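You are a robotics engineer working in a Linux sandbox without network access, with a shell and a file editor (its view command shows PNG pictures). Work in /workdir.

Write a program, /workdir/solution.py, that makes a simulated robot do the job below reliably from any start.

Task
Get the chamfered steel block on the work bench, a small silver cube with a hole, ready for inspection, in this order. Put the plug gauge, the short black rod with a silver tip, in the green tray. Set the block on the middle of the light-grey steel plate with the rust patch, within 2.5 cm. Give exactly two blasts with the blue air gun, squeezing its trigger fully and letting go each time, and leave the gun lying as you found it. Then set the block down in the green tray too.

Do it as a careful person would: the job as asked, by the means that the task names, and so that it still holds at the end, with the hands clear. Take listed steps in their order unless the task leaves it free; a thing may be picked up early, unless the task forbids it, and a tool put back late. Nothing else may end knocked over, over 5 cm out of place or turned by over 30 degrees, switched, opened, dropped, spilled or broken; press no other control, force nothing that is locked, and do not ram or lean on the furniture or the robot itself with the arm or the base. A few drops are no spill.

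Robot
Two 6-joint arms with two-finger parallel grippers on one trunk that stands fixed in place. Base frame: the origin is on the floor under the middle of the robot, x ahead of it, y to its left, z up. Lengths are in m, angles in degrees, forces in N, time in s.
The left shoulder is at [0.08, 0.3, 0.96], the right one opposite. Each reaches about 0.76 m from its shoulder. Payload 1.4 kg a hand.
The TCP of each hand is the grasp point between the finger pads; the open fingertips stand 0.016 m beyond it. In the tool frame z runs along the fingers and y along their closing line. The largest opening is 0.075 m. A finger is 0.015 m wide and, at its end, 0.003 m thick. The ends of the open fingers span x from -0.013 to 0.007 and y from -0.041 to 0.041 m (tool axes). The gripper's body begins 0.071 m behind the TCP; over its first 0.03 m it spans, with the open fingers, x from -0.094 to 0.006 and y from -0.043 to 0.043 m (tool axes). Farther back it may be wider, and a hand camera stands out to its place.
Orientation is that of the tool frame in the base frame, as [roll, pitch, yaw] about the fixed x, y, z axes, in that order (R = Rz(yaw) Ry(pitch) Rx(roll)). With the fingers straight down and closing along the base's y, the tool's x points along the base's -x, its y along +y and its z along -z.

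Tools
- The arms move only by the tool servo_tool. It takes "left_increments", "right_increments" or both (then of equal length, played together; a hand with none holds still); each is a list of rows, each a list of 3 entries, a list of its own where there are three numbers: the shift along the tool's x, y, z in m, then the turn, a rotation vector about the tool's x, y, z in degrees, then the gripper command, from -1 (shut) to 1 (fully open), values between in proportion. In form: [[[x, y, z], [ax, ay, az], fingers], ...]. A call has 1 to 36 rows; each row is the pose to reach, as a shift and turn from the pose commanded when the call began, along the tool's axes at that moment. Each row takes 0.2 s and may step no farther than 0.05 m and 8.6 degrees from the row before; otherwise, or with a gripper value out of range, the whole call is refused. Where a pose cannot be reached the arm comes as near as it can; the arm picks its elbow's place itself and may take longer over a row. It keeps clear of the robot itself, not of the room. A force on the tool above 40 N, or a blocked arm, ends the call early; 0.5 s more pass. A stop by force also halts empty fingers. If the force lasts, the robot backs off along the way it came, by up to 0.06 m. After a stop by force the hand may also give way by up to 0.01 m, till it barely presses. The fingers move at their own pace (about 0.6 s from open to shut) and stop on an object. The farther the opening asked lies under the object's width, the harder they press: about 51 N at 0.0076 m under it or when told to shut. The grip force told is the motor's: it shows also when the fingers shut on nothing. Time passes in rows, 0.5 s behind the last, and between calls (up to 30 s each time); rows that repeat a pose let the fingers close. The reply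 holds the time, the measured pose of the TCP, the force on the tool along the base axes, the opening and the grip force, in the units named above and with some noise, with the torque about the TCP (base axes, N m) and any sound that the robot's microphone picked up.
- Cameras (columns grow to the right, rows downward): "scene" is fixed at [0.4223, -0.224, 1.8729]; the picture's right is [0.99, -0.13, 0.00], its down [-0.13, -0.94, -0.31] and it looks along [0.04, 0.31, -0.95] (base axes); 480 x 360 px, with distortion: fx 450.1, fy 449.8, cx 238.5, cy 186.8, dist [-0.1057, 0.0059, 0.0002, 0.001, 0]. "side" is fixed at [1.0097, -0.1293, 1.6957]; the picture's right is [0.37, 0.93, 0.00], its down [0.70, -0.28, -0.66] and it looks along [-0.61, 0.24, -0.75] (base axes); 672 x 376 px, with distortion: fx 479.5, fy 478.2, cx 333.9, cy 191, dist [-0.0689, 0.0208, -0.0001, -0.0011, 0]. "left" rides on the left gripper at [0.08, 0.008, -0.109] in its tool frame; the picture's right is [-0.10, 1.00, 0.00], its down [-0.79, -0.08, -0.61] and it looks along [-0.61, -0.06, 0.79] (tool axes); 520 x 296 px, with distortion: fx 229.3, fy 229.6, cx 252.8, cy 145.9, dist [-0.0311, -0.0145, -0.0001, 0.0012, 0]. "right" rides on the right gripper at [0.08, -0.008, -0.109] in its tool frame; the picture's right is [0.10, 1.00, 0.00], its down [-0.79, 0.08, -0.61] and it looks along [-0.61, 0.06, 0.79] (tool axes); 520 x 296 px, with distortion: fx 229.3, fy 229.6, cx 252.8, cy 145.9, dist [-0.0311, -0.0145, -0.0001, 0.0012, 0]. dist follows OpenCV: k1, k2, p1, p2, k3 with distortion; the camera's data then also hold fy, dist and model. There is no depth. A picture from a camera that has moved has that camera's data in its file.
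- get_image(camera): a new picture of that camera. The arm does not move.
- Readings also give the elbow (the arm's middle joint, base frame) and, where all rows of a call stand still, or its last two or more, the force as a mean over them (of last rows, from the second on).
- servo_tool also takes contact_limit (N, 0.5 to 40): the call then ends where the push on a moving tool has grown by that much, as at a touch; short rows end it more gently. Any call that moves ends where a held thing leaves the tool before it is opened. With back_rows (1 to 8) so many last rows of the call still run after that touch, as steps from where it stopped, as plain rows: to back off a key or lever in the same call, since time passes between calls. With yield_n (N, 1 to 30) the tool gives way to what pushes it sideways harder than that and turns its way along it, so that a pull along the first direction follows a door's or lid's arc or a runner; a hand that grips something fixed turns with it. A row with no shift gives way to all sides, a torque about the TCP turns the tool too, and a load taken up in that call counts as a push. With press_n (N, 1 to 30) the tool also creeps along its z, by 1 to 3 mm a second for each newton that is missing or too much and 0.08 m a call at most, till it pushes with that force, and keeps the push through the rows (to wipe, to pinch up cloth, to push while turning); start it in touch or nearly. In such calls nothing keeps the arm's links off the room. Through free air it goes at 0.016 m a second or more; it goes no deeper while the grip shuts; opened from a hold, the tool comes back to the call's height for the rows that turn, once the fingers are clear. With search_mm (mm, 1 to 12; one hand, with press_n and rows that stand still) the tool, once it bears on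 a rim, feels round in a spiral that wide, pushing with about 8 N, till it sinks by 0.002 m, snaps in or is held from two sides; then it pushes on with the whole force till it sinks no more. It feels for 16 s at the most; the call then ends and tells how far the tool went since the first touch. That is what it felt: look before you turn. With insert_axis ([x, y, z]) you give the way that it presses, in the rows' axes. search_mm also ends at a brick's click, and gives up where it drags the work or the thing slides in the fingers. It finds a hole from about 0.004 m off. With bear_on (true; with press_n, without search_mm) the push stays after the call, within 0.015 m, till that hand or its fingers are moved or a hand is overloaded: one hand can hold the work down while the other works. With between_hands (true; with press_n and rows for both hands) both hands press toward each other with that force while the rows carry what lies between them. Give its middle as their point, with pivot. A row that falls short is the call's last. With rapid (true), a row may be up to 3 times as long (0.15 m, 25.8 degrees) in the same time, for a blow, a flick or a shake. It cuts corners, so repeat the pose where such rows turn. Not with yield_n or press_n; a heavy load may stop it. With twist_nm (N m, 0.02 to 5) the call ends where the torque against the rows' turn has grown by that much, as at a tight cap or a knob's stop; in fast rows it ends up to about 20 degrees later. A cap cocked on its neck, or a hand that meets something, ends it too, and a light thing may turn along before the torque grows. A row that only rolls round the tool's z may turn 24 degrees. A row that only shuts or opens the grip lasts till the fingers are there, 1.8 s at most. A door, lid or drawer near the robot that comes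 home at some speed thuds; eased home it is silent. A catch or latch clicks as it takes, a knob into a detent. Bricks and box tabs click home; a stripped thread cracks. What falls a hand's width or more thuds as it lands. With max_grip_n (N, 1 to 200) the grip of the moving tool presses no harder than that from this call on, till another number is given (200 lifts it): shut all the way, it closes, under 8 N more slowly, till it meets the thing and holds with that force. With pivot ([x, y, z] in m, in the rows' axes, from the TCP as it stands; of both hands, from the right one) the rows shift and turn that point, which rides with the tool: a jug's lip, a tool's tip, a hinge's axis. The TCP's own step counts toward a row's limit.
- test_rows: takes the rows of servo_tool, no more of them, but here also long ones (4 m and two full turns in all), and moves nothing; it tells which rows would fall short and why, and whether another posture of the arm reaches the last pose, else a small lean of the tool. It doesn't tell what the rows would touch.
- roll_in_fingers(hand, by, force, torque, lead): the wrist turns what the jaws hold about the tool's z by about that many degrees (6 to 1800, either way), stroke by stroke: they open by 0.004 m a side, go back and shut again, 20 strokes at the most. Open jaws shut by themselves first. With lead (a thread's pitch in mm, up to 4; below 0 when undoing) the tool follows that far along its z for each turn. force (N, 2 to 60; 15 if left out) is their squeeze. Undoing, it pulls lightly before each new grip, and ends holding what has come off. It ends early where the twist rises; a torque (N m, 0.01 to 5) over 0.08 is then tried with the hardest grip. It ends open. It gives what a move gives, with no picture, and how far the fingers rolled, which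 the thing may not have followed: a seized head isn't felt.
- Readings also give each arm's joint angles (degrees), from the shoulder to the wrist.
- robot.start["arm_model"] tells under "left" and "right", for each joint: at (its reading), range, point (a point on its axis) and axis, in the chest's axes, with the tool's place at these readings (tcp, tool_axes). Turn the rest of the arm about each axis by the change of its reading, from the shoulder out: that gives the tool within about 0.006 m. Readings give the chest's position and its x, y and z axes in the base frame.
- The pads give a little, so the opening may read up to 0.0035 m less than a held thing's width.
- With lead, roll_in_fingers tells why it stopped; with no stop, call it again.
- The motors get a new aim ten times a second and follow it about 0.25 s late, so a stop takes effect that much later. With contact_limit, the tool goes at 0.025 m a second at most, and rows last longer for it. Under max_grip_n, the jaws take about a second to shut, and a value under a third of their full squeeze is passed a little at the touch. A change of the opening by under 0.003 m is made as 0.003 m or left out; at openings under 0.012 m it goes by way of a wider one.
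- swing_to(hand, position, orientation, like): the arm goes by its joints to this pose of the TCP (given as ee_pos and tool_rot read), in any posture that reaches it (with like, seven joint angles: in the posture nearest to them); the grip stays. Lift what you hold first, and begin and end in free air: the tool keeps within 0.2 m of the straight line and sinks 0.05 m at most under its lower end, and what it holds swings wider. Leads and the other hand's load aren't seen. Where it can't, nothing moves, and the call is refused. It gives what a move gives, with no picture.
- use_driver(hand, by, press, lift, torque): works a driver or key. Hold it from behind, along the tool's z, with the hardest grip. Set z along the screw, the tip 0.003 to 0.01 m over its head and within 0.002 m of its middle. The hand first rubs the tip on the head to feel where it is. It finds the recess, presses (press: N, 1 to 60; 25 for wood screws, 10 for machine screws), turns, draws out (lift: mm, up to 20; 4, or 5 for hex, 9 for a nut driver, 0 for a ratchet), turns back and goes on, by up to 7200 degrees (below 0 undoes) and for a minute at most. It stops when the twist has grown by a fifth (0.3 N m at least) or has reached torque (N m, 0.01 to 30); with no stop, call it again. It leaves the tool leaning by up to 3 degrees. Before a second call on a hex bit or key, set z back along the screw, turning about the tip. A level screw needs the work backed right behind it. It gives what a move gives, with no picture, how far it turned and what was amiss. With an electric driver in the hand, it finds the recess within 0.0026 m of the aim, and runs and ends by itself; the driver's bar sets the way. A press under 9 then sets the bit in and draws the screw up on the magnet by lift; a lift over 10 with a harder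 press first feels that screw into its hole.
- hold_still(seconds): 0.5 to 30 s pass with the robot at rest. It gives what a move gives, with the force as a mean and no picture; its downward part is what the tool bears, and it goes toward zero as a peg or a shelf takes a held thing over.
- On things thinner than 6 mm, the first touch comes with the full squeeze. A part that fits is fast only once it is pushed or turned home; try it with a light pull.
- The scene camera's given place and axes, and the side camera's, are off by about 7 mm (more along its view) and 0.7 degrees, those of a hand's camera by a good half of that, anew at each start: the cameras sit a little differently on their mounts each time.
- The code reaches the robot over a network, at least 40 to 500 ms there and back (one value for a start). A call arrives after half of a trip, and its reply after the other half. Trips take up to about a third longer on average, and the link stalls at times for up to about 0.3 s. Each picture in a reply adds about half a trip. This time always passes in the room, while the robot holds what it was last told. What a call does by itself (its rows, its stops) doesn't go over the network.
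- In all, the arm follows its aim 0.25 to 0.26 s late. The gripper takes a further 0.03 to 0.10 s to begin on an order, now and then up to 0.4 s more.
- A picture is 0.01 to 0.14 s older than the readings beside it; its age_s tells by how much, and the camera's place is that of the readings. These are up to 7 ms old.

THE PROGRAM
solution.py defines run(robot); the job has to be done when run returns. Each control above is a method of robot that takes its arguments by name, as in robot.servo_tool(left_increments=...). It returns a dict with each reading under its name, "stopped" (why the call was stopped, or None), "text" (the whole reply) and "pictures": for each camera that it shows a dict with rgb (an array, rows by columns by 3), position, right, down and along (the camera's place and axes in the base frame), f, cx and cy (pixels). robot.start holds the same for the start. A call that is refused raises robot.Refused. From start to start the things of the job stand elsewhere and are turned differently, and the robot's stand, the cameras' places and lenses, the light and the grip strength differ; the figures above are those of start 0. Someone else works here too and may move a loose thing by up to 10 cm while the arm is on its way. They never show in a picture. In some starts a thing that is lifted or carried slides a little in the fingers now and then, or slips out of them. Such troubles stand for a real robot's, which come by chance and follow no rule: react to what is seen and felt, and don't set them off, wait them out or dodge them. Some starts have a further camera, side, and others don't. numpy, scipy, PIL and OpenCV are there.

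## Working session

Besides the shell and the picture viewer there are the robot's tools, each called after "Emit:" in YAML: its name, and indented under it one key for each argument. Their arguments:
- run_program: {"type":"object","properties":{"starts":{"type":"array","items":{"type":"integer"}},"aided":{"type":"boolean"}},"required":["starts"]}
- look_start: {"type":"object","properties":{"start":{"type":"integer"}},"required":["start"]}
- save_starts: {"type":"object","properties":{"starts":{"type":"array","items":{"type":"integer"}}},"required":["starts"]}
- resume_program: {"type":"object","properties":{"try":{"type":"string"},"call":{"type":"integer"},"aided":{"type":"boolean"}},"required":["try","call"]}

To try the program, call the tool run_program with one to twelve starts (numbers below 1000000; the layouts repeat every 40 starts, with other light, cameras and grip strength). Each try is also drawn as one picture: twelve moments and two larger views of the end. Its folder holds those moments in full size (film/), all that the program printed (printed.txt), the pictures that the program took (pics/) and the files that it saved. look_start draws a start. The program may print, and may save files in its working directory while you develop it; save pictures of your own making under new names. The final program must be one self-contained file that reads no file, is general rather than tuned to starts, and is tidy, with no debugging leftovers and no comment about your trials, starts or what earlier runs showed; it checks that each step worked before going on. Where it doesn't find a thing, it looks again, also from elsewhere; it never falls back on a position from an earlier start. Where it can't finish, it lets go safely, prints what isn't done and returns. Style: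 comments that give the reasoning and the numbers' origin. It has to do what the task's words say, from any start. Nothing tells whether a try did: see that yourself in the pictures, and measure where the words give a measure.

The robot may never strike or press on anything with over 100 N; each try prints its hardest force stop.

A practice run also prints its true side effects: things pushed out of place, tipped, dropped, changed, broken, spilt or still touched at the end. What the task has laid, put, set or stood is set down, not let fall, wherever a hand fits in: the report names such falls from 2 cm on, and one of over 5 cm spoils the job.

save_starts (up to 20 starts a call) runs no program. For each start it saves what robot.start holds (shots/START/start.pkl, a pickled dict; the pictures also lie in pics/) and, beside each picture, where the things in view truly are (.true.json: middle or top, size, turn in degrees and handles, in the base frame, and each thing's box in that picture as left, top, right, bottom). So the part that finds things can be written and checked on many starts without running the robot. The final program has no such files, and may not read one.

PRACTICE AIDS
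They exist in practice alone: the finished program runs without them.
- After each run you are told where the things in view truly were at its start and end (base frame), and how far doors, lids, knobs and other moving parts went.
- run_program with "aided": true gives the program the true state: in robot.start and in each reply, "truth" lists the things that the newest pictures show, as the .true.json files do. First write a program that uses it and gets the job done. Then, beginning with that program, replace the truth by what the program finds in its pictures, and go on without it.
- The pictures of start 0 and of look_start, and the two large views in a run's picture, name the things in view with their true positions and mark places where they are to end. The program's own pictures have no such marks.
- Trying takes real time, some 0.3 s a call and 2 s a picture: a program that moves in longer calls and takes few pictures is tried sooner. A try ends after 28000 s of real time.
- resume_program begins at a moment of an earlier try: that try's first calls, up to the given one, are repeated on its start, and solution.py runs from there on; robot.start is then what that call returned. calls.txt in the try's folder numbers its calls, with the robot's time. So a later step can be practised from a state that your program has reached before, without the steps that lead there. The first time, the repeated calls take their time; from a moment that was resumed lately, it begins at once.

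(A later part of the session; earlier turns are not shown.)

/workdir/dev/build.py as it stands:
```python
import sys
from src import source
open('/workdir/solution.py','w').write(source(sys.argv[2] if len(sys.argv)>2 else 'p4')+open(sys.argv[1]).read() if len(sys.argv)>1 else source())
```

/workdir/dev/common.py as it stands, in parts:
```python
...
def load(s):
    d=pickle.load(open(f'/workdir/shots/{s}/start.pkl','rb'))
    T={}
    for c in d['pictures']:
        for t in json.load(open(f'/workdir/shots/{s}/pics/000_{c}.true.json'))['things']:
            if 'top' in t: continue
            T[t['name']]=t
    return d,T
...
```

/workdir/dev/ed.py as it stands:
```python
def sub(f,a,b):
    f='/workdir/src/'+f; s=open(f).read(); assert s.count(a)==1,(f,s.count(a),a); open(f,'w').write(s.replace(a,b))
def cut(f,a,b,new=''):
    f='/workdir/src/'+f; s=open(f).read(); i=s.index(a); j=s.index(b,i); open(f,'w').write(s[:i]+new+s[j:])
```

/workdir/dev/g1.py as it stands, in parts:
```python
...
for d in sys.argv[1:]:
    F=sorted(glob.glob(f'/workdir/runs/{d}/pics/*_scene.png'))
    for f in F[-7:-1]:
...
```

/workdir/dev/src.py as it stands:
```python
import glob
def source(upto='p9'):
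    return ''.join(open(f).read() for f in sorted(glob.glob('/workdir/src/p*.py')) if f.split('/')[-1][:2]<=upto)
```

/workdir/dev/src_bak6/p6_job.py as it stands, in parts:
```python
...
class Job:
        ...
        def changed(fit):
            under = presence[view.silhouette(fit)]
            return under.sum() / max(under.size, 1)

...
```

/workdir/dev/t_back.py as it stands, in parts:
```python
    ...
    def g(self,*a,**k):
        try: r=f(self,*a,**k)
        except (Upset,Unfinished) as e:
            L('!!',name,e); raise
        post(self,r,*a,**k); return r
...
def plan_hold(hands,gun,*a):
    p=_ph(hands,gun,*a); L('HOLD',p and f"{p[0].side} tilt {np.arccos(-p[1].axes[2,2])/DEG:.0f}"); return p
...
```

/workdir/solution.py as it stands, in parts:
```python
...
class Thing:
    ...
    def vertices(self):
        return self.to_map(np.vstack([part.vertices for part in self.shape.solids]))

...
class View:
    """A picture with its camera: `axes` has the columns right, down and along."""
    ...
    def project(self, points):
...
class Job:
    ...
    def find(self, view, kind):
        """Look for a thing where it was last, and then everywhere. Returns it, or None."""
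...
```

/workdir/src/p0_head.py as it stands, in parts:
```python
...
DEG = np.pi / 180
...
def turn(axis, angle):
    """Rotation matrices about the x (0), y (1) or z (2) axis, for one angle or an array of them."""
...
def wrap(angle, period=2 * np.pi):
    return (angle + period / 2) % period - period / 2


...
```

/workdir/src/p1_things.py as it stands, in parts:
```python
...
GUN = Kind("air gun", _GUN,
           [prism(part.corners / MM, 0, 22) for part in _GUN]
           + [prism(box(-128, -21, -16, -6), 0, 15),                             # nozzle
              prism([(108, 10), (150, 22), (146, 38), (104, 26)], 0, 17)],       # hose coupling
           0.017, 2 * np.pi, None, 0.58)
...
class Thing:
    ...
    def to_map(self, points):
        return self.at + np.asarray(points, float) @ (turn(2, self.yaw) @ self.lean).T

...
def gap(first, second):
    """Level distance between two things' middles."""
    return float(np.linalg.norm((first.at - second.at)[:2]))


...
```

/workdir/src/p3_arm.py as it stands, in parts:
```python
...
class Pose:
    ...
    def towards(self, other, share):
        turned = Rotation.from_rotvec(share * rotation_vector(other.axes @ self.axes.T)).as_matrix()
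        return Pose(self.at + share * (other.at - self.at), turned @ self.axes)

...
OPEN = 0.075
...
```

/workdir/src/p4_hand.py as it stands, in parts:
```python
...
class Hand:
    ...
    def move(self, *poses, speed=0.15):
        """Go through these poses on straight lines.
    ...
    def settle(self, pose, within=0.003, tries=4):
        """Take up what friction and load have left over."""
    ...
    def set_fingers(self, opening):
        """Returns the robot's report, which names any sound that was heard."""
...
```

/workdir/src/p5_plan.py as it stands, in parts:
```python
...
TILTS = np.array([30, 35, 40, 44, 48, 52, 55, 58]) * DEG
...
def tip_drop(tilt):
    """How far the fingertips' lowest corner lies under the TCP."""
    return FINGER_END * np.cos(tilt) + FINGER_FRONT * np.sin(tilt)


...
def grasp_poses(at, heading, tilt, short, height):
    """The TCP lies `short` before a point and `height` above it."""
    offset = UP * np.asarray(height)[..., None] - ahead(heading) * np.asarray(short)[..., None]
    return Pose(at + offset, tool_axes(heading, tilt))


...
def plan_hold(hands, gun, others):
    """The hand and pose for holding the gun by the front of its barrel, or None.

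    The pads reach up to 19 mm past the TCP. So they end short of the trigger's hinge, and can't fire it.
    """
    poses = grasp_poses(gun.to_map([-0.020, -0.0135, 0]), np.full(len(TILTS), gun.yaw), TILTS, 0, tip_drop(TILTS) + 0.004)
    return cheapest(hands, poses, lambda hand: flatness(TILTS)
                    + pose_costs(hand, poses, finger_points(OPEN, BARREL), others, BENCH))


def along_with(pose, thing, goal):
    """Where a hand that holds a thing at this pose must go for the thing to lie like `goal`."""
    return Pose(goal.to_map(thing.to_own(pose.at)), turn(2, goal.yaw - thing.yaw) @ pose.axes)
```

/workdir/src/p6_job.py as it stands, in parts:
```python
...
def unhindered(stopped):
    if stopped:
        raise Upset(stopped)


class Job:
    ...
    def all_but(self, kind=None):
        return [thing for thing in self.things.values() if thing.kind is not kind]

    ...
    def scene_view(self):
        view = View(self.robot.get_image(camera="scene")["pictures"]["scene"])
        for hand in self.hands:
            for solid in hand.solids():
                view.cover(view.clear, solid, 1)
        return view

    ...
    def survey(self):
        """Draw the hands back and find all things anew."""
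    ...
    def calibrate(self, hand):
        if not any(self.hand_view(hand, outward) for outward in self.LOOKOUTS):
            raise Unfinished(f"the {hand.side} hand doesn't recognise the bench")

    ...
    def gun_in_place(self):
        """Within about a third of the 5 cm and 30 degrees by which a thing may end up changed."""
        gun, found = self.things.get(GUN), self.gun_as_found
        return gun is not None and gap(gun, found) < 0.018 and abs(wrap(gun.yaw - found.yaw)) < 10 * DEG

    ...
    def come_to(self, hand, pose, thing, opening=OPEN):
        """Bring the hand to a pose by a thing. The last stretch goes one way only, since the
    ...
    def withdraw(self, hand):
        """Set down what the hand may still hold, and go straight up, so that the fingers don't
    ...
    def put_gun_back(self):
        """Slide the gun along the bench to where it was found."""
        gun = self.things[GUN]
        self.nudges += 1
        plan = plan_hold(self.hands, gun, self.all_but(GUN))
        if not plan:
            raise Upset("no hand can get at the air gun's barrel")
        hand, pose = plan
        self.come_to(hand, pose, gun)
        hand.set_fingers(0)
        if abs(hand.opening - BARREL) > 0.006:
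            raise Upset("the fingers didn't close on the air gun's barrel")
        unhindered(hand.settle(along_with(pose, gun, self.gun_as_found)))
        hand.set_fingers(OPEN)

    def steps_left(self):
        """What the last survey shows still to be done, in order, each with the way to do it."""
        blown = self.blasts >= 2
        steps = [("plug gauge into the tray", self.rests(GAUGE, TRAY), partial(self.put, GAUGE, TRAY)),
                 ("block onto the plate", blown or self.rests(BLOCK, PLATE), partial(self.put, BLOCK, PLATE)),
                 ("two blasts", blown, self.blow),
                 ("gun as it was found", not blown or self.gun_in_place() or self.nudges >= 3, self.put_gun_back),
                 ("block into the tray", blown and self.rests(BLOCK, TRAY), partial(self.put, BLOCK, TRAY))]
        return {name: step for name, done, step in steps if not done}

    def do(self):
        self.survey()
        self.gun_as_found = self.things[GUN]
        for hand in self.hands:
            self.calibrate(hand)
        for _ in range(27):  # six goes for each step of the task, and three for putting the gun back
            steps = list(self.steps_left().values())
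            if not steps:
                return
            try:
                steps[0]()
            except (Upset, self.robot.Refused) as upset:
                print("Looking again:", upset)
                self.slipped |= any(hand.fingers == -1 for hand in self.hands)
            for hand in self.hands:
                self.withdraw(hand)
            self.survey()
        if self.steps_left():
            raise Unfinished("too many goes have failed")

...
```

```bash
cd /workdir/dev; cp final_v2.py ../solution.py; grep -v "jl\|look\|ERR" ../runs/052_start19/log.txt | cut -c1-170 | sed 's/| tray.*| air/| air/' | tail -78; python3 gunseq.py 052_start19 052_start29
```

```text
  move l t2.8 at [ 338.8  401.3 1051. ] tilt 14.7 lead [ 3.  1. -1.] op 75.0  err [-3.  -1.1  1. ] 0.6
  move r t5.5 at [ 339.2 -400.6 1049.1] tilt 14.3 lead [ 3. -2.  1.] op 75.0  err [-2.6  2.2 -0.9] 0.9
SURVEY plate [500.  -6. 900.] 0 s0.90 | air gun [ 494. -197.  900.] 354 s0.72 | plug gauge [501.  -5. 916.] -1 s0.84 | block [ 670. -150.
  move l t23.4 at [ 482.8   40.3 1043.6] tilt 35.4 lead [ 4. -4. -5.] op 75.0  err [-1.1  5.5  3.6] 1.0
  move l t29.4 at [ 343.3  398.8 1047.8] tilt 15.3 lead [ 2. -1. -2.] op 75.0  err [ 1.5 -3.6 -2.2] 0.6
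  move r t33.0 at [ 487.9  -40.9 1043.4] tilt 36.3 lead [-1.  3. -3.] op 75.0  err [ 4.  -5.7  3.4] 1.8
  move r t38.6 at [ 340.3 -401.2 1046.5] tilt 14.3 lead [0. 2. 1.] op 75.0  err [-1.5  1.6 -3.5] 0.9
HOLD right tilt 30
  move r t41.0 at [ 426.1 -203.8 1030.1] tilt 29.5 lead [4. 3. 1.] op 75.0  err [-3.7 -1.   0.1] 0.9
  move r t42.1 at [ 433.3 -201.9  997.8] tilt 30.9 lead [ 1.  2. -2.] op 75.0  err [3.4 0.9 2.8] 1.0
 fit air gun [-3. -3.  0.] 0 s0.72
  move r t45.9 at [ 453.1 -205.2  957.6] tilt 30.0 lead [-0.  1. -4.] op 75.0  err [0.9 0.2 1.6] 0.4
 fit air gun [ 0. -2.  0.] 0 s0.67
  move r t49.5 at [ 460.8 -204.1  942.8] tilt 30.3 lead [ 1. -1. -6.] op 75.0  err [-0.4  2.3  2.4] 0.4
  move r t50.6 at [ 467.2 -206.8  929.4] tilt 30.2 lead [ 0. -1. -5.] op 75.0  err [ 0.1  0.3 -0.6] 0.3
  move r t51.5 at [ 469.  -208.7  918.8] tilt 29.2 lead [ 3. -0. -3.] op 75.0  err [-3.1 -1.  -2.5] 0.9
  move r t52.4 at [ 472.8 -207.4  920.3] tilt 30.2 lead [ 3. -1. -2.] op 75.0  err [ 0.7  0.3 -1. ] 0.2
 fingers 0 r t55.0 at [ 473.2 -207.5  920.3] tilt 30.1 lead [ 2. -1. -2.] op 21.9  57.0 
  move r t56.6 at [ 473.2 -196.8  920.2] tilt 29.8 lead [ 2.  2. -1.] op 21.9  err [ 0.7 -2.1 -1.2] 0.9
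 fingers 0.075 r t59.1 at [ 473.3 -196.7  920.5] tilt 30.0 lead [ 2.  2. -1.] op 74.9  0.2 
  move r t60.4 at [ 471.1 -195.6  957.1] tilt 29.1 lead [3. 0. 8.] op 74.9  err [-2.1  1.2 -8.4] 1.3
  move r t61.3 at [ 474.8 -196.7  967. ] tilt 30.1 lead [2. 0. 6.] op 74.9  err [ 1.5 -0.   1.4] 0.3
  move r t64.4 at [ 347.8 -402.5 1049.8] tilt 15.4 lead [-4. -0.  6.] op 74.9  err [ 6.   0.3 -0.2] 0.8
SURVEY plate [500.  -6. 900.] 0 s0.90 | air gun [ 499. -192.  900.] 334 s0.72 | plug gauge [501.  -5. 916.] -0 s0.86 | block [ 670. -151.
HOLD right tilt 30
  move r t67.5 at [ 431.8 -176.9 1037.3] tilt 30.3 lead [ 1.  1. -1.] op 74.9  err [-5.2 -0.7  7.3] 0.7
  move r t68.8 at [ 437.7 -176.1  999.1] tilt 30.3 lead [ 1.  1. -5.] op 74.9  err [0.6 0.1 4.1] 0.4
 fit air gun [ 0. -1.  0.] 0 s0.75
  move r t72.6 at [ 457.7 -185.4  958. ] tilt 30.4 lead [ 1. -0. -7.] op 74.9  err [0.5 0.9 2. ] 0.8
 fit air gun [ 0. -1.  0.] 0 s0.69
  move r t76.4 at [ 465.7 -189.3  940.3] tilt 30.1 lead [ 0. -1. -7.] op 74.9  err [ 0.5  0.9 -0.1] 0.2
  move r t77.6 at [ 470.7 -193.8  929.6] tilt 30.0 lead [ 0. -0. -7.] op 74.9  err [ 0.1 -0.9 -0.4] 0.2
  move r t78.5 at [ 473.9 -195.5  918.8] tilt 29.7 lead [ 1. -0. -4.] op 74.9  err [-1.1 -0.3 -2.5] 0.7
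 fingers 0 r t81.0 at [ 474.3 -195.8  918.9] tilt 29.7 lead [ 1.  0. -4.] op 21.9  56.9 
  move r t82.5 at [ 475.8 -208.9  920.2] tilt 30.3 lead [-3.  2. -3.] op 21.9  err [ 3.7 -1.2 -1.2] 1.2
  move r t83.5 at [ 472.5 -207.8  920.2] tilt 30.2 lead [-3.  2. -2.] op 21.9  err [ 0.4 -0.2 -1.1] 0.6
 fingers 0.075 r t85.8 at [ 471.3 -208.   919.8] tilt 29.8 lead [-2.  2. -1.] op 75.0  0.1 
  move r t87.1 at [ 470.2 -208.2  957.2] tilt 28.8 lead [-1.  2.  6.] op 75.0  err [-1.1 -0.2 -7.6] 0.9
  move r t88.0 at [ 470.9 -207.7  965.9] tilt 29.6 lead [-1.  2.  5.] op 75.0  err [-0.4  0.3  1.1] 0.3
  move r t90.7 at [ 341.4 -400.5 1050. ] tilt 14.9 lead [-0. -1.  5.] op 75.0  err [-0.4  2.3  0. ] 0.1
SURVEY plate [500.  -6. 900.] 0 s0.90 | air gun [ 501. -195.  900.] 337 s0.73 | plug gauge [501.  -5. 916.] -0 s0.86 | block [ 670. -151.
HOLD right tilt 30
  move r t93.6 at [ 436.3 -182.5 1037.4] tilt 30.6 lead [ 1. -0. -2.] op 75.0  err [-1.5 -0.5  7.4] 0.9
  move r t94.9 at [ 438.4 -181.9  996.8] tilt 30.3 lead [ 1. -0. -4.] op 75.0  err [0.6 0.  1.9] 0.3
 fit air gun [ 0. -1.  0.] 0 s0.74
  move r t98.7 at [ 460.3 -189.8  958.4] tilt 30.6 lead [-1. -1. -7.] op 75.0  err [1.9 1.1 2.4] 0.8
 fit air gun [ 0. -1.  0.] 0 s0.68
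  move r t102.5 at [ 465.9 -194.9  939.4] tilt 30.1 lead [-0. -1. -6.] op 75.0  err [-0.8 -0.3 -1. ] 0.1
  move r t103.6 at [ 472.1 -196.9  929.5] tilt 30.1 lead [-0. -1. -5.] op 75.0  err [-0.1  0.1 -0.5] 0.1
  move r t104.5 at [ 476.5 -199.3  919.8] tilt 29.9 lead [ 0. -0. -3.] op 75.0  err [-0.3 -0.4 -1.5] 0.3
 fingers 0 r t107.0 at [ 476.8 -200.2  919.3] tilt 29.9 lead [-0.  1. -3.] op 21.9  56.6 
  move r t108.9 at [ 489.4 -242.8  920.1] tilt 29.9 lead [-4.  3. -2.] op 21.9  err [ 3.5 -2.1 -1.2] 1.3
  move r t109.8 at [ 488.1 -242.   920.5] tilt 29.9 lead [-6.  4. -1.] op 21.9  err [ 2.2 -1.4 -0.8] 0.8
 fingers 0.075 r t112.4 at [ 486.8 -241.1  920.6] tilt 29.9 lead [-5.  3. -1.] op 75.0  0.0 
  move r t113.7 at [ 482.6 -240.4  956.6] tilt 28.6 lead [-1.  2.  8.] op 75.0  err [-4.2  0.7 -8.9] 1.3
  move r t114.6 at [ 486.  -240.4  966.3] tilt 29.7 lead [-0.  2.  8.] op 75.0  err [-0.8  0.7  0.7] 0.3
  move r t117.3 at [ 342.3 -402.3 1053.2] tilt 15.2 lead [-0.  1.  5.] op 75.0  err [0.5 0.5 3.2] 0.6
SURVEY plate [500.  -6. 900.] 0 s0.90 | air gun [ 521. -234.  900.] 311 s0.74 | plug gauge [500.  -6. 916.] 2 s0.83 | block [ 669. -151. 
HOLD right tilt 30
  move r t128.4 at [ 467.6 -196.6 1034.9] tilt 30.7 lead [ 2.  2. -1.] op 75.0  err [-2.1 -0.7  4.9] 1.1
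  move r t129.5 at [ 470.  -194.9  997.1] tilt 30.0 lead [ 1.  1. -2.] op 75.0  err [0.3 1.  2.2] 0.8
 fit air gun [ 1. -1.  0.] 0 s0.73
  move r t133.3 at [ 485.6 -211.3  956.2] tilt 30.2 lead [ 1. -1. -3.] op 75.0  err [1.1 1.6 0.2] 0.3
 fit air gun [ 1. -1.  0.] 0 s0.66
  move r t136.8 at [ 490.7 -219.6  943.4] tilt 30.5 lead [ 0. -1. -3.] op 75.0  err [0.3 0.  2.9] 0.7
  move r t138.0 at [ 496.  -225.   932.5] tilt 30.2 lead [-1.  0. -6.] op 75.0  err [ 1.6 -0.9  2.5] 0.2
  move r t139.1 at [ 497.7 -227.1  923.5] tilt 29.7 lead [-1. -0. -8.] op 75.0  err [-0.   0.7  2.1] 0.5
 fingers 0 r t141.6 at [ 497.5 -227.3  922.2] tilt 29.7 lead [-1. -0. -7.] op 21.8  57.3 
  move r t143.9 at [ 482.5 -215.7  923.1] tilt 32.1 lead [-11.   8.  -9.] op 21.8  err [10.4 -8.   1.7] 3.2
  move r t145.0 at [ 474.7 -209.9  923.2] tilt 30.7 lead [-14.  10. -11.] op 21.8  err [ 2.6 -2.2  1.8] 0.7
  move r t145.9 at [ 473.  -208.4  922.6] tilt 30.8 lead [-15.  11. -12.] op 21.8  err [ 0.9 -0.8  1.2] 0.8
 fingers 0.075 r t148.5 at [ 462.8 -199.5  917.8] tilt 28.5 lead [-5.  2. -7.] op 75.0  0.1 
  move r t149.8 at [ 457.9 -200.1  950.1] tilt 26.2 lead [-0.  2.  7.] op 75.0  err [ -4.8  -0.6 -12.7] 2.3
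  move r t150.7 at [ 463.  -197.9  963.8] tilt 28.2 lead [-0.  1.  6.] op 75.0  err [0.2 1.6 1. ] 0.6
  move r t153.8 at [ 342.  -401.2 1053.1] tilt 15.6 lead [-0. -1.  2.] op 75.0  err [0.2 1.6 3.1] 0.6
SURVEY plate [500.  -6. 900.] 0 s0.91 | air gun [ 505. -197.  900.] 338 s0.73 | plug gauge [501.  -5. 916.] -0 s0.84 | block [ 669. -151.
052_start19 004:0deg/1mm(0.72) 040:-21deg/7mm(0.72) 064:-17deg/7mm(0.72) 088:-42deg/47mm(0.74) 113:-16deg/11mm(0.73)
052_start29 004:0deg/0mm(0.77) 040:-22deg/4mm(0.77) 064:-16deg/3mm(0.79) 087:-47deg/43mm(0.71) 096:-47deg/43mm(0.70) 115:-32deg/18mm(0.77)
```

View /workdir/runs/052_start19/film.png

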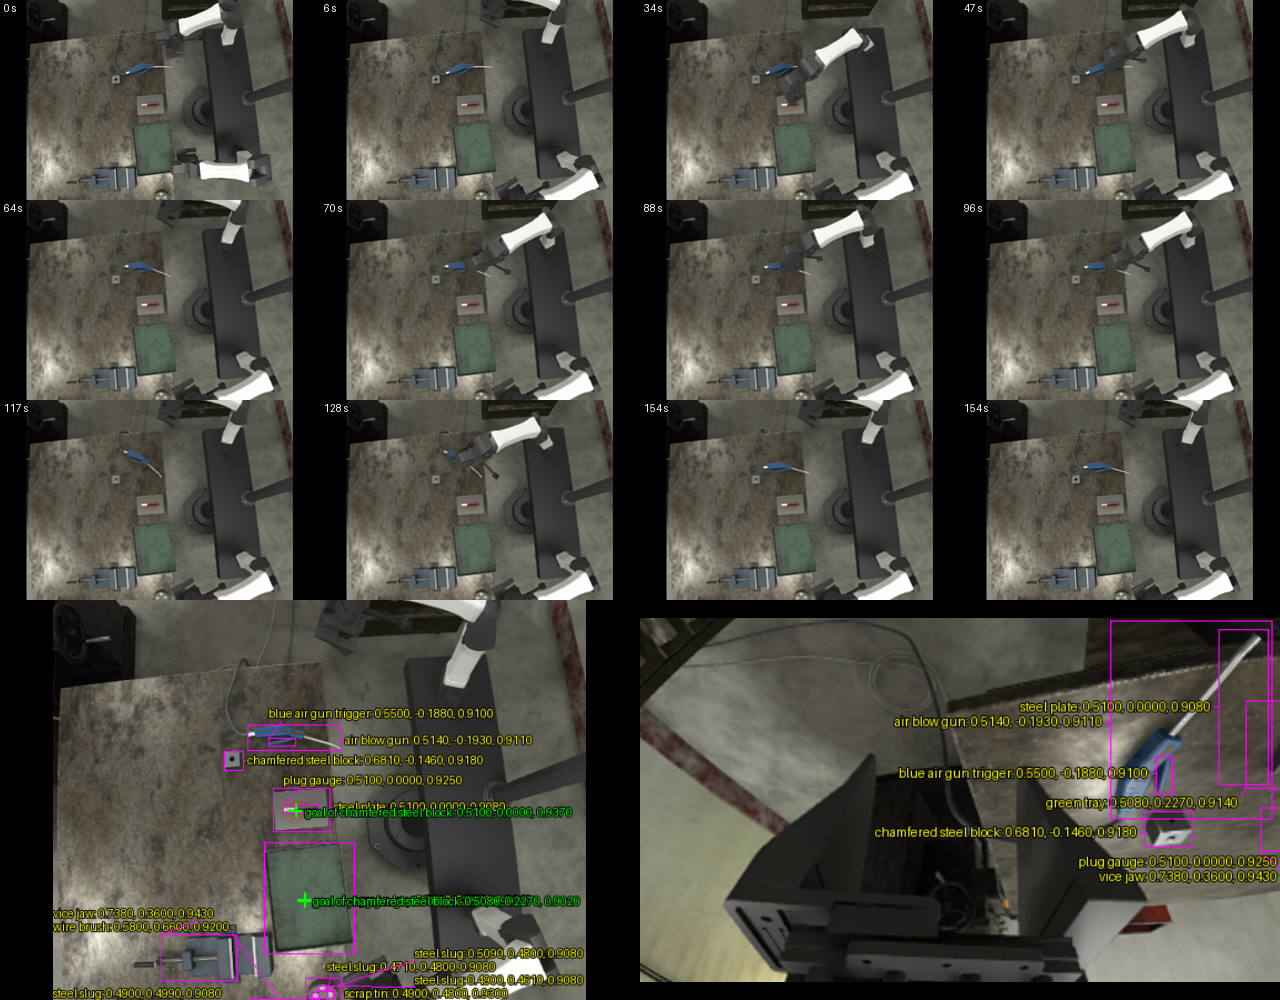

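```bash
cd /workdir/dev; (cat log.py; cat <<'E'

def run(robot):
    j=Job(robot); j.survey(); g0=j.things[GUN]
    for h in j.hands: j.calibrate(h)
    def about(g,a,sh=(0,0,0),c=.03):
        c=g.to_map([c,0,0]); return replace(g,yaw=g.yaw+a,at=c+turn(2,a)@(g.at-c)+sh)
    def go(goals,slow,label):
        gun=j.things[GUN]
        hand,pose=plan_hold(j.hands,gun,j.all_but(GUN))
        seen=[]
        try:
            j.come_to(hand,pose,gun); hand.set_fingers(0)
            for goal in goals[:-1]: hand.move(along_with(pose,gun,goal),speed=.05)
            if slow:
                p0,p1=hand.pose,along_with(pose,gun,goals[-1])
                hand.move(*[p0.towards(p1,s/8) for s in range(1,9)],speed=.05)
            hand.settle(along_with(pose,gun,goals[-1]))
            j.scene_view()
            if slow:
                for o in (.024,.028,.032,.04): hand.set_fingers(o)
            hand.set_fingers(OPEN)
        except Upset as e: print('upset',e)
        for h in j.hands: j.withdraw(h)
        j.survey(); g=j.things[GUN]; goal=goals[-1]
        print(f'{label}: off {wrap(g.yaw-goal.yaw)/DEG:.1f} deg {((g.at-goal.at)*1000).round()[:2]}')
    go([about(g0,-18*DEG)],0,'setup')
    go([about(g0,15*DEG,c=-.02),g0],1,'over 15, slow')
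    go([about(g0,-18*DEG)],0,'setup')
    go([g0],1,'slow only')
    go([about(g0,15*DEG,c=-.02),g0],0,'over 15, fast')
E
) > t_back.py; python3 build.py t_back.py p9
```

```text
(no output)
```

Emit:
run_program:
  starts: [19,4,29,14]

```text
start 19: the program ran to its end; ended at 198 s after 136 calls; force stops 0; side effects: none; picture: runs/053_start19/film.png
truly, at the start (base frame, m): plug gauge middle [0.51, 0.0, 0.925], turned 180.0 degrees; green tray middle [0.508, 0.227, 0.914], turned -87.0 degrees; chamfered steel block middle [0.681, -0.146, 0.918], turned -91.0 degrees; steel plate middle [0.51, 0.0, 0.908], turned -90.0 degrees; blue air gun trigger middle [0.536, -0.18, 0.91], turned to -0.0 degrees (shut 0.0, open 14.0); green tray top [0.508, 0.227, 0.902], turned -88.0 degrees; steel slug middle [0.471, 0.48, 0.908], turned 180.0 degrees; steel slug middle [0.49, 0.461, 0.908], turned 180.0 degrees; air blow gun middle [0.503, -0.194, 0.911], turned -5.0 degrees; scrap tin middle [0.49, 0.48, 0.93], turned -180.0 degrees; steel slug middle [0.49, 0.499, 0.908], turned -180.0 degrees; steel slug middle [0.509, 0.48, 0.908], turned 180.0 degrees; wire brush middle [0.58, 0.66, 0.92], turned -100.0 degrees; vice jaw middle [0.738, 0.36, 0.943], slid to 0.0 (shut -0.03, open 0.052)
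truly, at the end (base frame, m): plug gauge middle [0.51, 0.0, 0.925], turned 180.0 degrees; green tray middle [0.508, 0.227, 0.914], turned -87.0 degrees; chamfered steel block middle [0.681, -0.142, 0.918], turned -102.0 degrees; steel plate middle [0.51, 0.0, 0.908], turned -90.0 degrees; blue air gun trigger middle [0.541, -0.184, 0.91], turned to -0.0 degrees (shut 0.0, open 14.0); green tray top [0.508, 0.227, 0.902], turned -88.0 degrees; steel slug middle [0.471, 0.48, 0.908], turned 180.0 degrees; scrap tin middle [0.49, 0.48, 0.93], turned -180.0 degrees; steel slug middle [0.49, 0.461, 0.908], turned 180.0 degrees; steel slug middle [0.49, 0.499, 0.908], turned -180.0 degrees; steel slug middle [0.509, 0.48, 0.908], turned 180.0 degrees; air blow gun middle [0.505, -0.191, 0.911], turned -16.0 degrees; wire brush middle [0.58, 0.66, 0.92], turned -100.0 degrees; vice jaw middle [0.738, 0.36, 0.943], slid to 0.0 (shut -0.03, open 0.052)
truly, parts that move: blue air gun trigger turns from 0 (shut) to 14 (open) degrees: -0 at the start, -0 to -0 on the way, -0 at the end; vice jaw slides from -30 (shut) to 52 (open) mm: 0 at the start, 0 to 0 on the way, 0 at the end
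setup: off -2.0 deg [ 8. -3.]
over 15, slow: off -7.5 deg [4. 1.]
setup: off 0.5 deg [ 2. -1.]
slow only: off -7.5 deg [ 2. -1.]
over 15, fast: off -10.5 deg [6. 3.]

start 4: the program ran to its end; ended at 201 s after 134 calls; force stops 0; side effects: none; picture: runs/053_start4/film.png
truly, at the start (base frame, m): plug gauge middle [0.608, 0.099, 0.925], turned 135.0 degrees; green tray middle [0.793, 0.163, 0.914], turned 134.0 degrees; chamfered steel block middle [0.654, -0.132, 0.918], turned 149.0 degrees; steel plate middle [0.608, 0.099, 0.908], turned -135.0 degrees; blue air gun trigger middle [0.499, -0.046, 0.91], turned to -0.0 degrees (shut 0.0, open 14.0); green tray top [0.793, 0.163, 0.902], turned 133.0 degrees; air blow gun middle [0.465, -0.033, 0.911], turned -49.0 degrees
truly, at the end (base frame, m): plug gauge middle [0.608, 0.099, 0.925], turned 135.0 degrees; green tray middle [0.793, 0.163, 0.914], turned 134.0 degrees; chamfered steel block middle [0.654, -0.132, 0.918], turned 149.0 degrees; steel plate middle [0.608, 0.099, 0.908], turned -135.0 degrees; blue air gun trigger middle [0.498, -0.06, 0.91], turned to -0.0 degrees (shut 0.0, open 14.0); green tray top [0.793, 0.163, 0.902], turned 133.0 degrees; air blow gun middle [0.469, -0.039, 0.911], turned -65.0 degrees
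truly, parts that move: blue air gun trigger turns from 0 (shut) to 14 (open) degrees: -0 at the start, -0 to -0 on the way, -0 at the end
setup: off -2.0 deg [ 1. -2.]
over 15, slow: off -13.5 deg [ 2. -6.]
setup: off -4.0 deg [-0. -4.]
slow only: off -15.5 deg [ 3. -6.]
over 15, fast: off -16.5 deg [ 3. -4.]

start 29: the program ran to its end; ended at 189 s after 133 calls; force stops 0; side effects: none; picture: runs/053_start29/film.png
truly, at the start (base frame, m): plug gauge middle [0.61, 0.0, 0.925], turned 180.0 degrees; green tray middle [0.647, 0.209, 0.914], turned -23.0 degrees; chamfered steel block middle [0.798, -0.074, 0.918], turned -151.0 degrees; steel plate middle [0.61, 0.0, 0.908], turned -90.0 degrees; blue air gun trigger middle [0.636, -0.18, 0.91], turned to -0.0 degrees (shut 0.0, open 14.0); green tray top [0.647, 0.209, 0.902], turned -24.0 degrees; steel slug middle [0.571, 0.48, 0.908], turned 180.0 degrees; steel slug middle [0.59, 0.461, 0.908], turned 180.0 degrees; air blow gun middle [0.603, -0.195, 0.911], turned -4.0 degrees; scrap tin middle [0.59, 0.48, 0.93], turned -180.0 degrees; steel slug middle [0.59, 0.499, 0.908], turned -180.0 degrees; steel slug middle [0.609, 0.48, 0.908], turned 180.0 degrees; wire brush middle [0.68, 0.66, 0.92], turned -100.0 degrees; vice jaw middle [0.838, 0.36, 0.943], slid to 0.0 (shut -0.03, open 0.052)
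truly, at the end (base frame, m): plug gauge middle [0.61, 0.0, 0.925], turned 180.0 degrees; green tray middle [0.647, 0.209, 0.914], turned -23.0 degrees; chamfered steel block middle [0.798, -0.074, 0.918], turned -151.0 degrees; steel plate middle [0.61, 0.0, 0.908], turned -90.0 degrees; blue air gun trigger middle [0.645, -0.189, 0.91], turned to -0.0 degrees (shut 0.0, open 14.0); green tray top [0.647, 0.209, 0.902], turned -24.0 degrees; steel slug middle [0.571, 0.48, 0.908], turned 180.0 degrees; scrap tin middle [0.59, 0.48, 0.93], turned -180.0 degrees; steel slug middle [0.59, 0.461, 0.908], turned 180.0 degrees; steel slug middle [0.59, 0.499, 0.908], turned -180.0 degrees; steel slug middle [0.609, 0.48, 0.908], turned 180.0 degrees; air blow gun middle [0.61, -0.194, 0.911], turned -19.0 degrees; wire brush middle [0.68, 0.66, 0.92], turned -100.0 degrees
truly, parts that move: blue air gun trigger turns from 0 (shut) to 14 (open) degrees: -0 at the start, -0 to -0 on the way, -0 at the end; vice jaw slides from -30 (shut) to 52 (open) mm: 0 at the start, 0 to 0 on the way, 0 at the end
setup: off -2.0 deg [ 2. -5.]
over 15, slow: off -13.0 deg [ 1. -5.]
setup: off -2.0 deg [ 1. -4.]
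slow only: off -11.0 deg [ 2. -7.]
over 15, fast: off -16.5 deg [6. 1.]

start 14: the program ran to its end; ended at 196 s after 131 calls; force stops 0; side effects: none; picture: runs/053_start14/film.png
truly, at the start (base frame, m): plug gauge middle [0.56, 0.0, 0.925], turned 180.0 degrees; green tray middle [0.558, 0.217, 0.914], turned -84.0 degrees; chamfered steel block middle [0.705, -0.117, 0.918], turned 29.0 degrees; steel plate middle [0.56, 0.0, 0.908], turned -90.0 degrees; blue air gun trigger middle [0.586, -0.18, 0.91], turned to -0.0 degrees (shut 0.0, open 14.0); green tray top [0.558, 0.217, 0.902], turned -85.0 degrees; air blow gun middle [0.553, -0.195, 0.911], turned -4.0 degrees; steel slug middle [0.54, 0.461, 0.908], turned 180.0 degrees; scrap tin middle [0.54, 0.48, 0.93], turned -180.0 degrees; steel slug middle [0.54, 0.499, 0.908], turned -180.0 degrees; steel slug middle [0.559, 0.48, 0.908], turned 180.0 degrees
truly, at the end (base frame, m): plug gauge middle [0.56, 0.0, 0.925], turned 180.0 degrees; green tray middle [0.558, 0.217, 0.914], turned -84.0 degrees; chamfered steel block middle [0.705, -0.117, 0.918], turned 29.0 degrees; steel plate middle [0.56, 0.0, 0.908], turned -90.0 degrees; blue air gun trigger middle [0.594, -0.191, 0.91], turned to -0.0 degrees (shut 0.0, open 14.0); green tray top [0.558, 0.217, 0.902], turned -85.0 degrees; scrap tin middle [0.54, 0.48, 0.93], turned -180.0 degrees; steel slug middle [0.54, 0.461, 0.908], turned 180.0 degrees; steel slug middle [0.54, 0.499, 0.908], turned -180.0 degrees; steel slug middle [0.559, 0.48, 0.908], turned 180.0 degrees; air blow gun middle [0.559, -0.195, 0.911], turned -21.0 degrees; wire brush middle [0.63, 0.66, 0.92], turned -100.0 degrees; vice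 jaw middle [0.788, 0.36, 0.943], slid to 0.0 (shut -0.03, open 0.052)
truly, parts that move: blue air gun trigger turns from 0 (shut) to 14 (open) degrees: -0 at the start, -0 to -0 on the way, -0 at the end; vice jaw slides from -30 (shut) to 52 (open) mm: 0 at the start, 0 to 0 on the way, 0 at the end
setup: off 0.0 deg [ 2. -2.]
over 15, slow: off -10.5 deg [ 3. -3.]
setup: off -4.0 deg [ 2. -4.]
slow only: off -10.5 deg [ 2. -5.]
over 15, fast: off -18.0 deg [5. 1.]
```

```bash
cd /workdir/dev; cp final_v2.py ../solution.py; cat > gunwide.py <<'E'
import sys,glob,json
from src import source
exec(source('p9'))
def pic(f):
    p=json.load(open(f[:-4]+'.json')); p['rgb']=cv2.imread(f)[...,::-1].copy(); return p
C=[]
for d in sys.argv[1:]:
    fs=sorted(glob.glob(f'/workdir/runs/{d}/pics/*_scene.png'))[1:]; v=View(pic(fs[0]))
    j=Job.__new__(Job); j.things={}; j.backdrops={}; j.slipped=False; j.scene=v; g0=j.find(v,GUN)
    for f in fs[:8]:
        v=View(pic(f)); im=cv2.resize(v.rgb,None,fx=2,fy=2)
        for p in g0.kind.solids:
            cv2.polylines(im,[(v.project(g0.to_map(p.vertices[:len(p.corners)]))*2+.5).astype(np.int32)],True,(255,255,0))
        c=cv2.getRectSubPix(im,(400,400),tuple(map(float,2*v.project(g0.to_map([.08,-.08,0])))))
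        cv2.putText(c,f.split('/')[-1][:3],(2,14),0,.5,(255,255,0)); C.append(c)
C+=[C[0]*0]*(-len(C)%4)
cv2.imwrite('o.png',np.vstack([np.hstack(C[i:i+4]) for i in range(0,len(C),4)])[...,::-1])
E
python3 gunwide.py 053_start14 053_start29
```

```text
(no output)
```

View /workdir/dev/o.png

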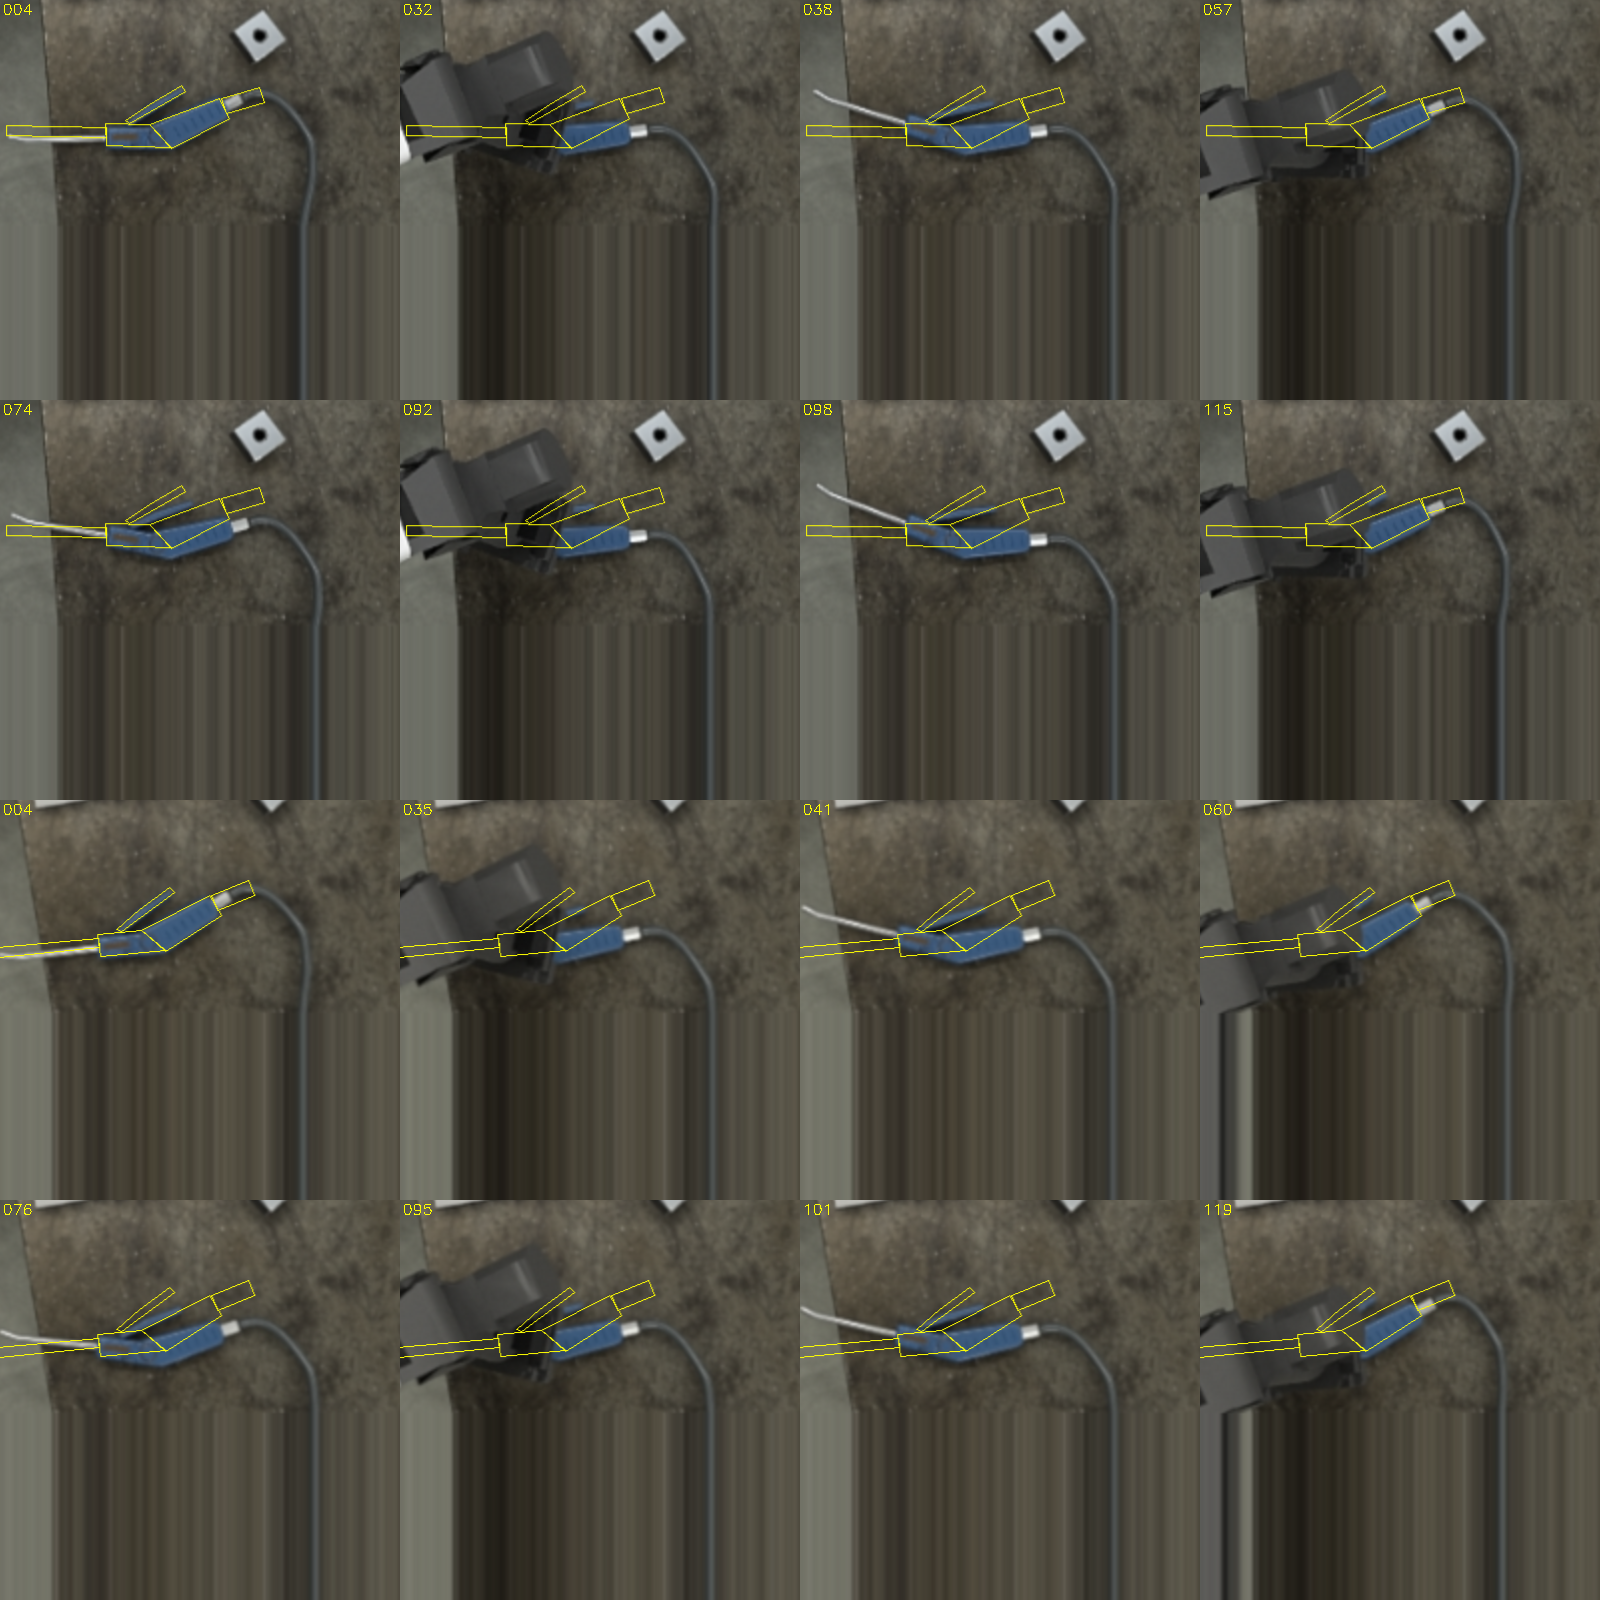

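```bash
cd /workdir/dev; python3 - <<'E'
from ed import *
sub('p5_plan.py','''    poses = grasp_poses(gun.to_map([-0.020, -0.0135, 0]), np.full(len(TILTS), gun.yaw), TILTS, 0, tip_drop(TILTS) + 0.004)
''','''    headings = np.full(len(TILTS), gun.yaw)
    poses = grasp_poses(gun.to_map([-0.020, -0.0135, 0]), headings, TILTS, 0, tip_drop(TILTS) + 0.004)
''')
sub('p6_job.py','''        unhindered(hand.settle(along_with(pose, gun, self.gun_as_found)))
        hand.set_fingers(OPEN)
''','''        unhindered(hand.settle(along_with(pose, gun, self.gun_as_found)))
        # The hose pulls at the handle. A gun that is let go at once swings on farther than it is pulled.
        for opening in (0.024, 0.028, 0.032, 0.040, OPEN):
            hand.set_fingers(opening)
''')
sub('p6_job.py','''        """Within about a third of the 5 cm and 30 degrees by which a thing may end up changed."""''','''        """Within half of the 5 cm and 30 degrees by which a thing may end up changed."""''')
sub('p6_job.py','gap(gun, found) < 0.018 and abs(wrap(gun.yaw - found.yaw)) < 10 * DEG','gap(gun, found) < 0.025 and abs(wrap(gun.yaw - found.yaw)) < 15 * DEG')
sub('p6_job.py','''        blown = self.blasts >= 2
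''','''        blown = self.blasts >= 2
        gun_back = blown and (self.gun_in_place() or self.nudges >= 2)  # more goes get it no nearer
''')
sub('p6_job.py','''("gun as it was found", not blown or self.gun_in_place() or self.nudges >= 3, self.put_gun_back),''','''("gun back in its place", gun_back, self.put_gun_back),''')
sub('p6_job.py','for _ in range(27):  # six goes for each step of the task, and three for putting the gun back','for _ in range(26):  # two goes at putting the gun back, six at each of the other steps')
E
diff -r src_bak8 ../src; awk 'length>120' ../src/*.py
(cat log.py; cat <<'E'

def run(robot):
    j=Job(robot); j.survey(); g0=j.things[GUN]
    for h in j.hands: j.calibrate(h)
    def about(g,a,sh):
        c=g.to_map([.03,0,0]); return replace(g,yaw=g.yaw+a,at=c+turn(2,a)@(g.at-c)+sh)
    for goal in (about(g0,-18*DEG,[0,0,0]),g0,about(g0,-34*DEG,[0,-.01,0]),g0,g0):
        j.gun_as_found=goal
        try: j.put_gun_back()
        except Upset as e: print('upset',e)
        for h in j.hands: j.withdraw(h)
        j.survey(); g=j.things[GUN]
        print(f'goal {wrap(goal.yaw-g0.yaw)/DEG:.0f}: off {wrap(g.yaw-goal.yaw)/DEG:.1f} deg {((g.at-goal.at)*1000).round()[:2]}', j.gun_in_place())
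E
) > t_back.py; python3 build.py t_back.py p9
```

```text
diff -r src_bak8/p1_things.py ../src/p1_things.py
76a77
> BARREL = 0.023  # its width
diff -r src_bak8/p5_plan.py ../src/p5_plan.py
311a312,327
> def plan_hold(hands, gun, others):
>     """The hand and pose for holding the gun by the front of its barrel, or None.
> 
>     The pads reach up to 19 mm past the TCP. So they end short of the trigger's hinge, and can't fire it.
>     """
>     headings = np.full(len(TILTS), gun.yaw)
>     poses = grasp_poses(gun.to_map([-0.020, -0.0135, 0]), headings, TILTS, 0, tip_drop(TILTS) + 0.004)
>     return cheapest(hands, poses, lambda hand: flatness(TILTS)
>                     + pose_costs(hand, poses, finger_points(OPEN, BARREL), others, BENCH))
> 
> 
> def along_with(pose, thing, goal):
>     """Where a hand that holds a thing at this pose must go for the thing to lie like `goal`."""
>     return Pose(goal.to_map(thing.to_own(pose.at)), turn(2, goal.yaw - thing.yaw) @ pose.axes)
> 
> 
diff -r src_bak8/p6_job.py ../src/p6_job.py
29c29
<         self.drags = self.spreads = self.rightings = self.blasts = 0
---
>         self.drags = self.spreads = self.rightings = self.blasts = self.nudges = 0
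170a171,175
>     def gun_in_place(self):
>         """Within half of the 5 cm and 30 degrees by which a thing may end up changed."""
>         gun, found = self.things.get(GUN), self.gun_as_found
>         return gun is not None and gap(gun, found) < 0.025 and abs(wrap(gun.yaw - found.yaw)) < 15 * DEG
> 
315,316c320,323
<         found = self.gun_as_found if gap(self.gun_as_found, gun) < 0.06 else gun
<         home = Pose(found.to_map(gun.to_own(pose.at)), turn(2, found.yaw - gun.yaw + 5 * DEG) @ pose.axes)
---
>         if gap(self.gun_as_found, gun) > 0.06:
>             self.gun_as_found = gun
>         home = along_with(pose, gun, self.gun_as_found)
>         home = Pose(home.at, turn(2, 5 * DEG) @ home.axes)
330a338,354
>     def put_gun_back(self):
>         """Slide the gun along the bench to where it was found."""
>         gun = self.things[GUN]
>         self.nudges += 1
>         plan = plan_hold(self.hands, gun, self.all_but(GUN))
>         if not plan:
>             raise Upset("no hand can get at the air gun's barrel")
>         hand, pose = plan
>         self.come_to(hand, pose, gun)
>         hand.set_fingers(0)
>         if abs(hand.opening - BARREL) > 0.006:
>             raise Upset("the fingers didn't close on the air gun's barrel")
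>         unhindered(hand.settle(along_with(pose, gun, self.gun_as_found)))
>         # The hose pulls at the handle. A gun that is let go at once swings on farther than it is pulled.
>         for opening in (0.024, 0.028, 0.032, 0.040, OPEN):
>             hand.set_fingers(opening)
> 
333a358
>         gun_back = blown and (self.gun_in_place() or self.nudges >= 2)  # more goes get it no nearer
336a362
>                  ("gun back in its place", gun_back, self.put_gun_back),
345c371
<         for _ in range(24):  # six goes for each step
---
>         for _ in range(26):  # two goes at putting the gun back, six at each of the other steps
375a402,403
>         if not job.gun_in_place():
>             print("Not done: the air gun couldn't be put back quite as it was found.")
```

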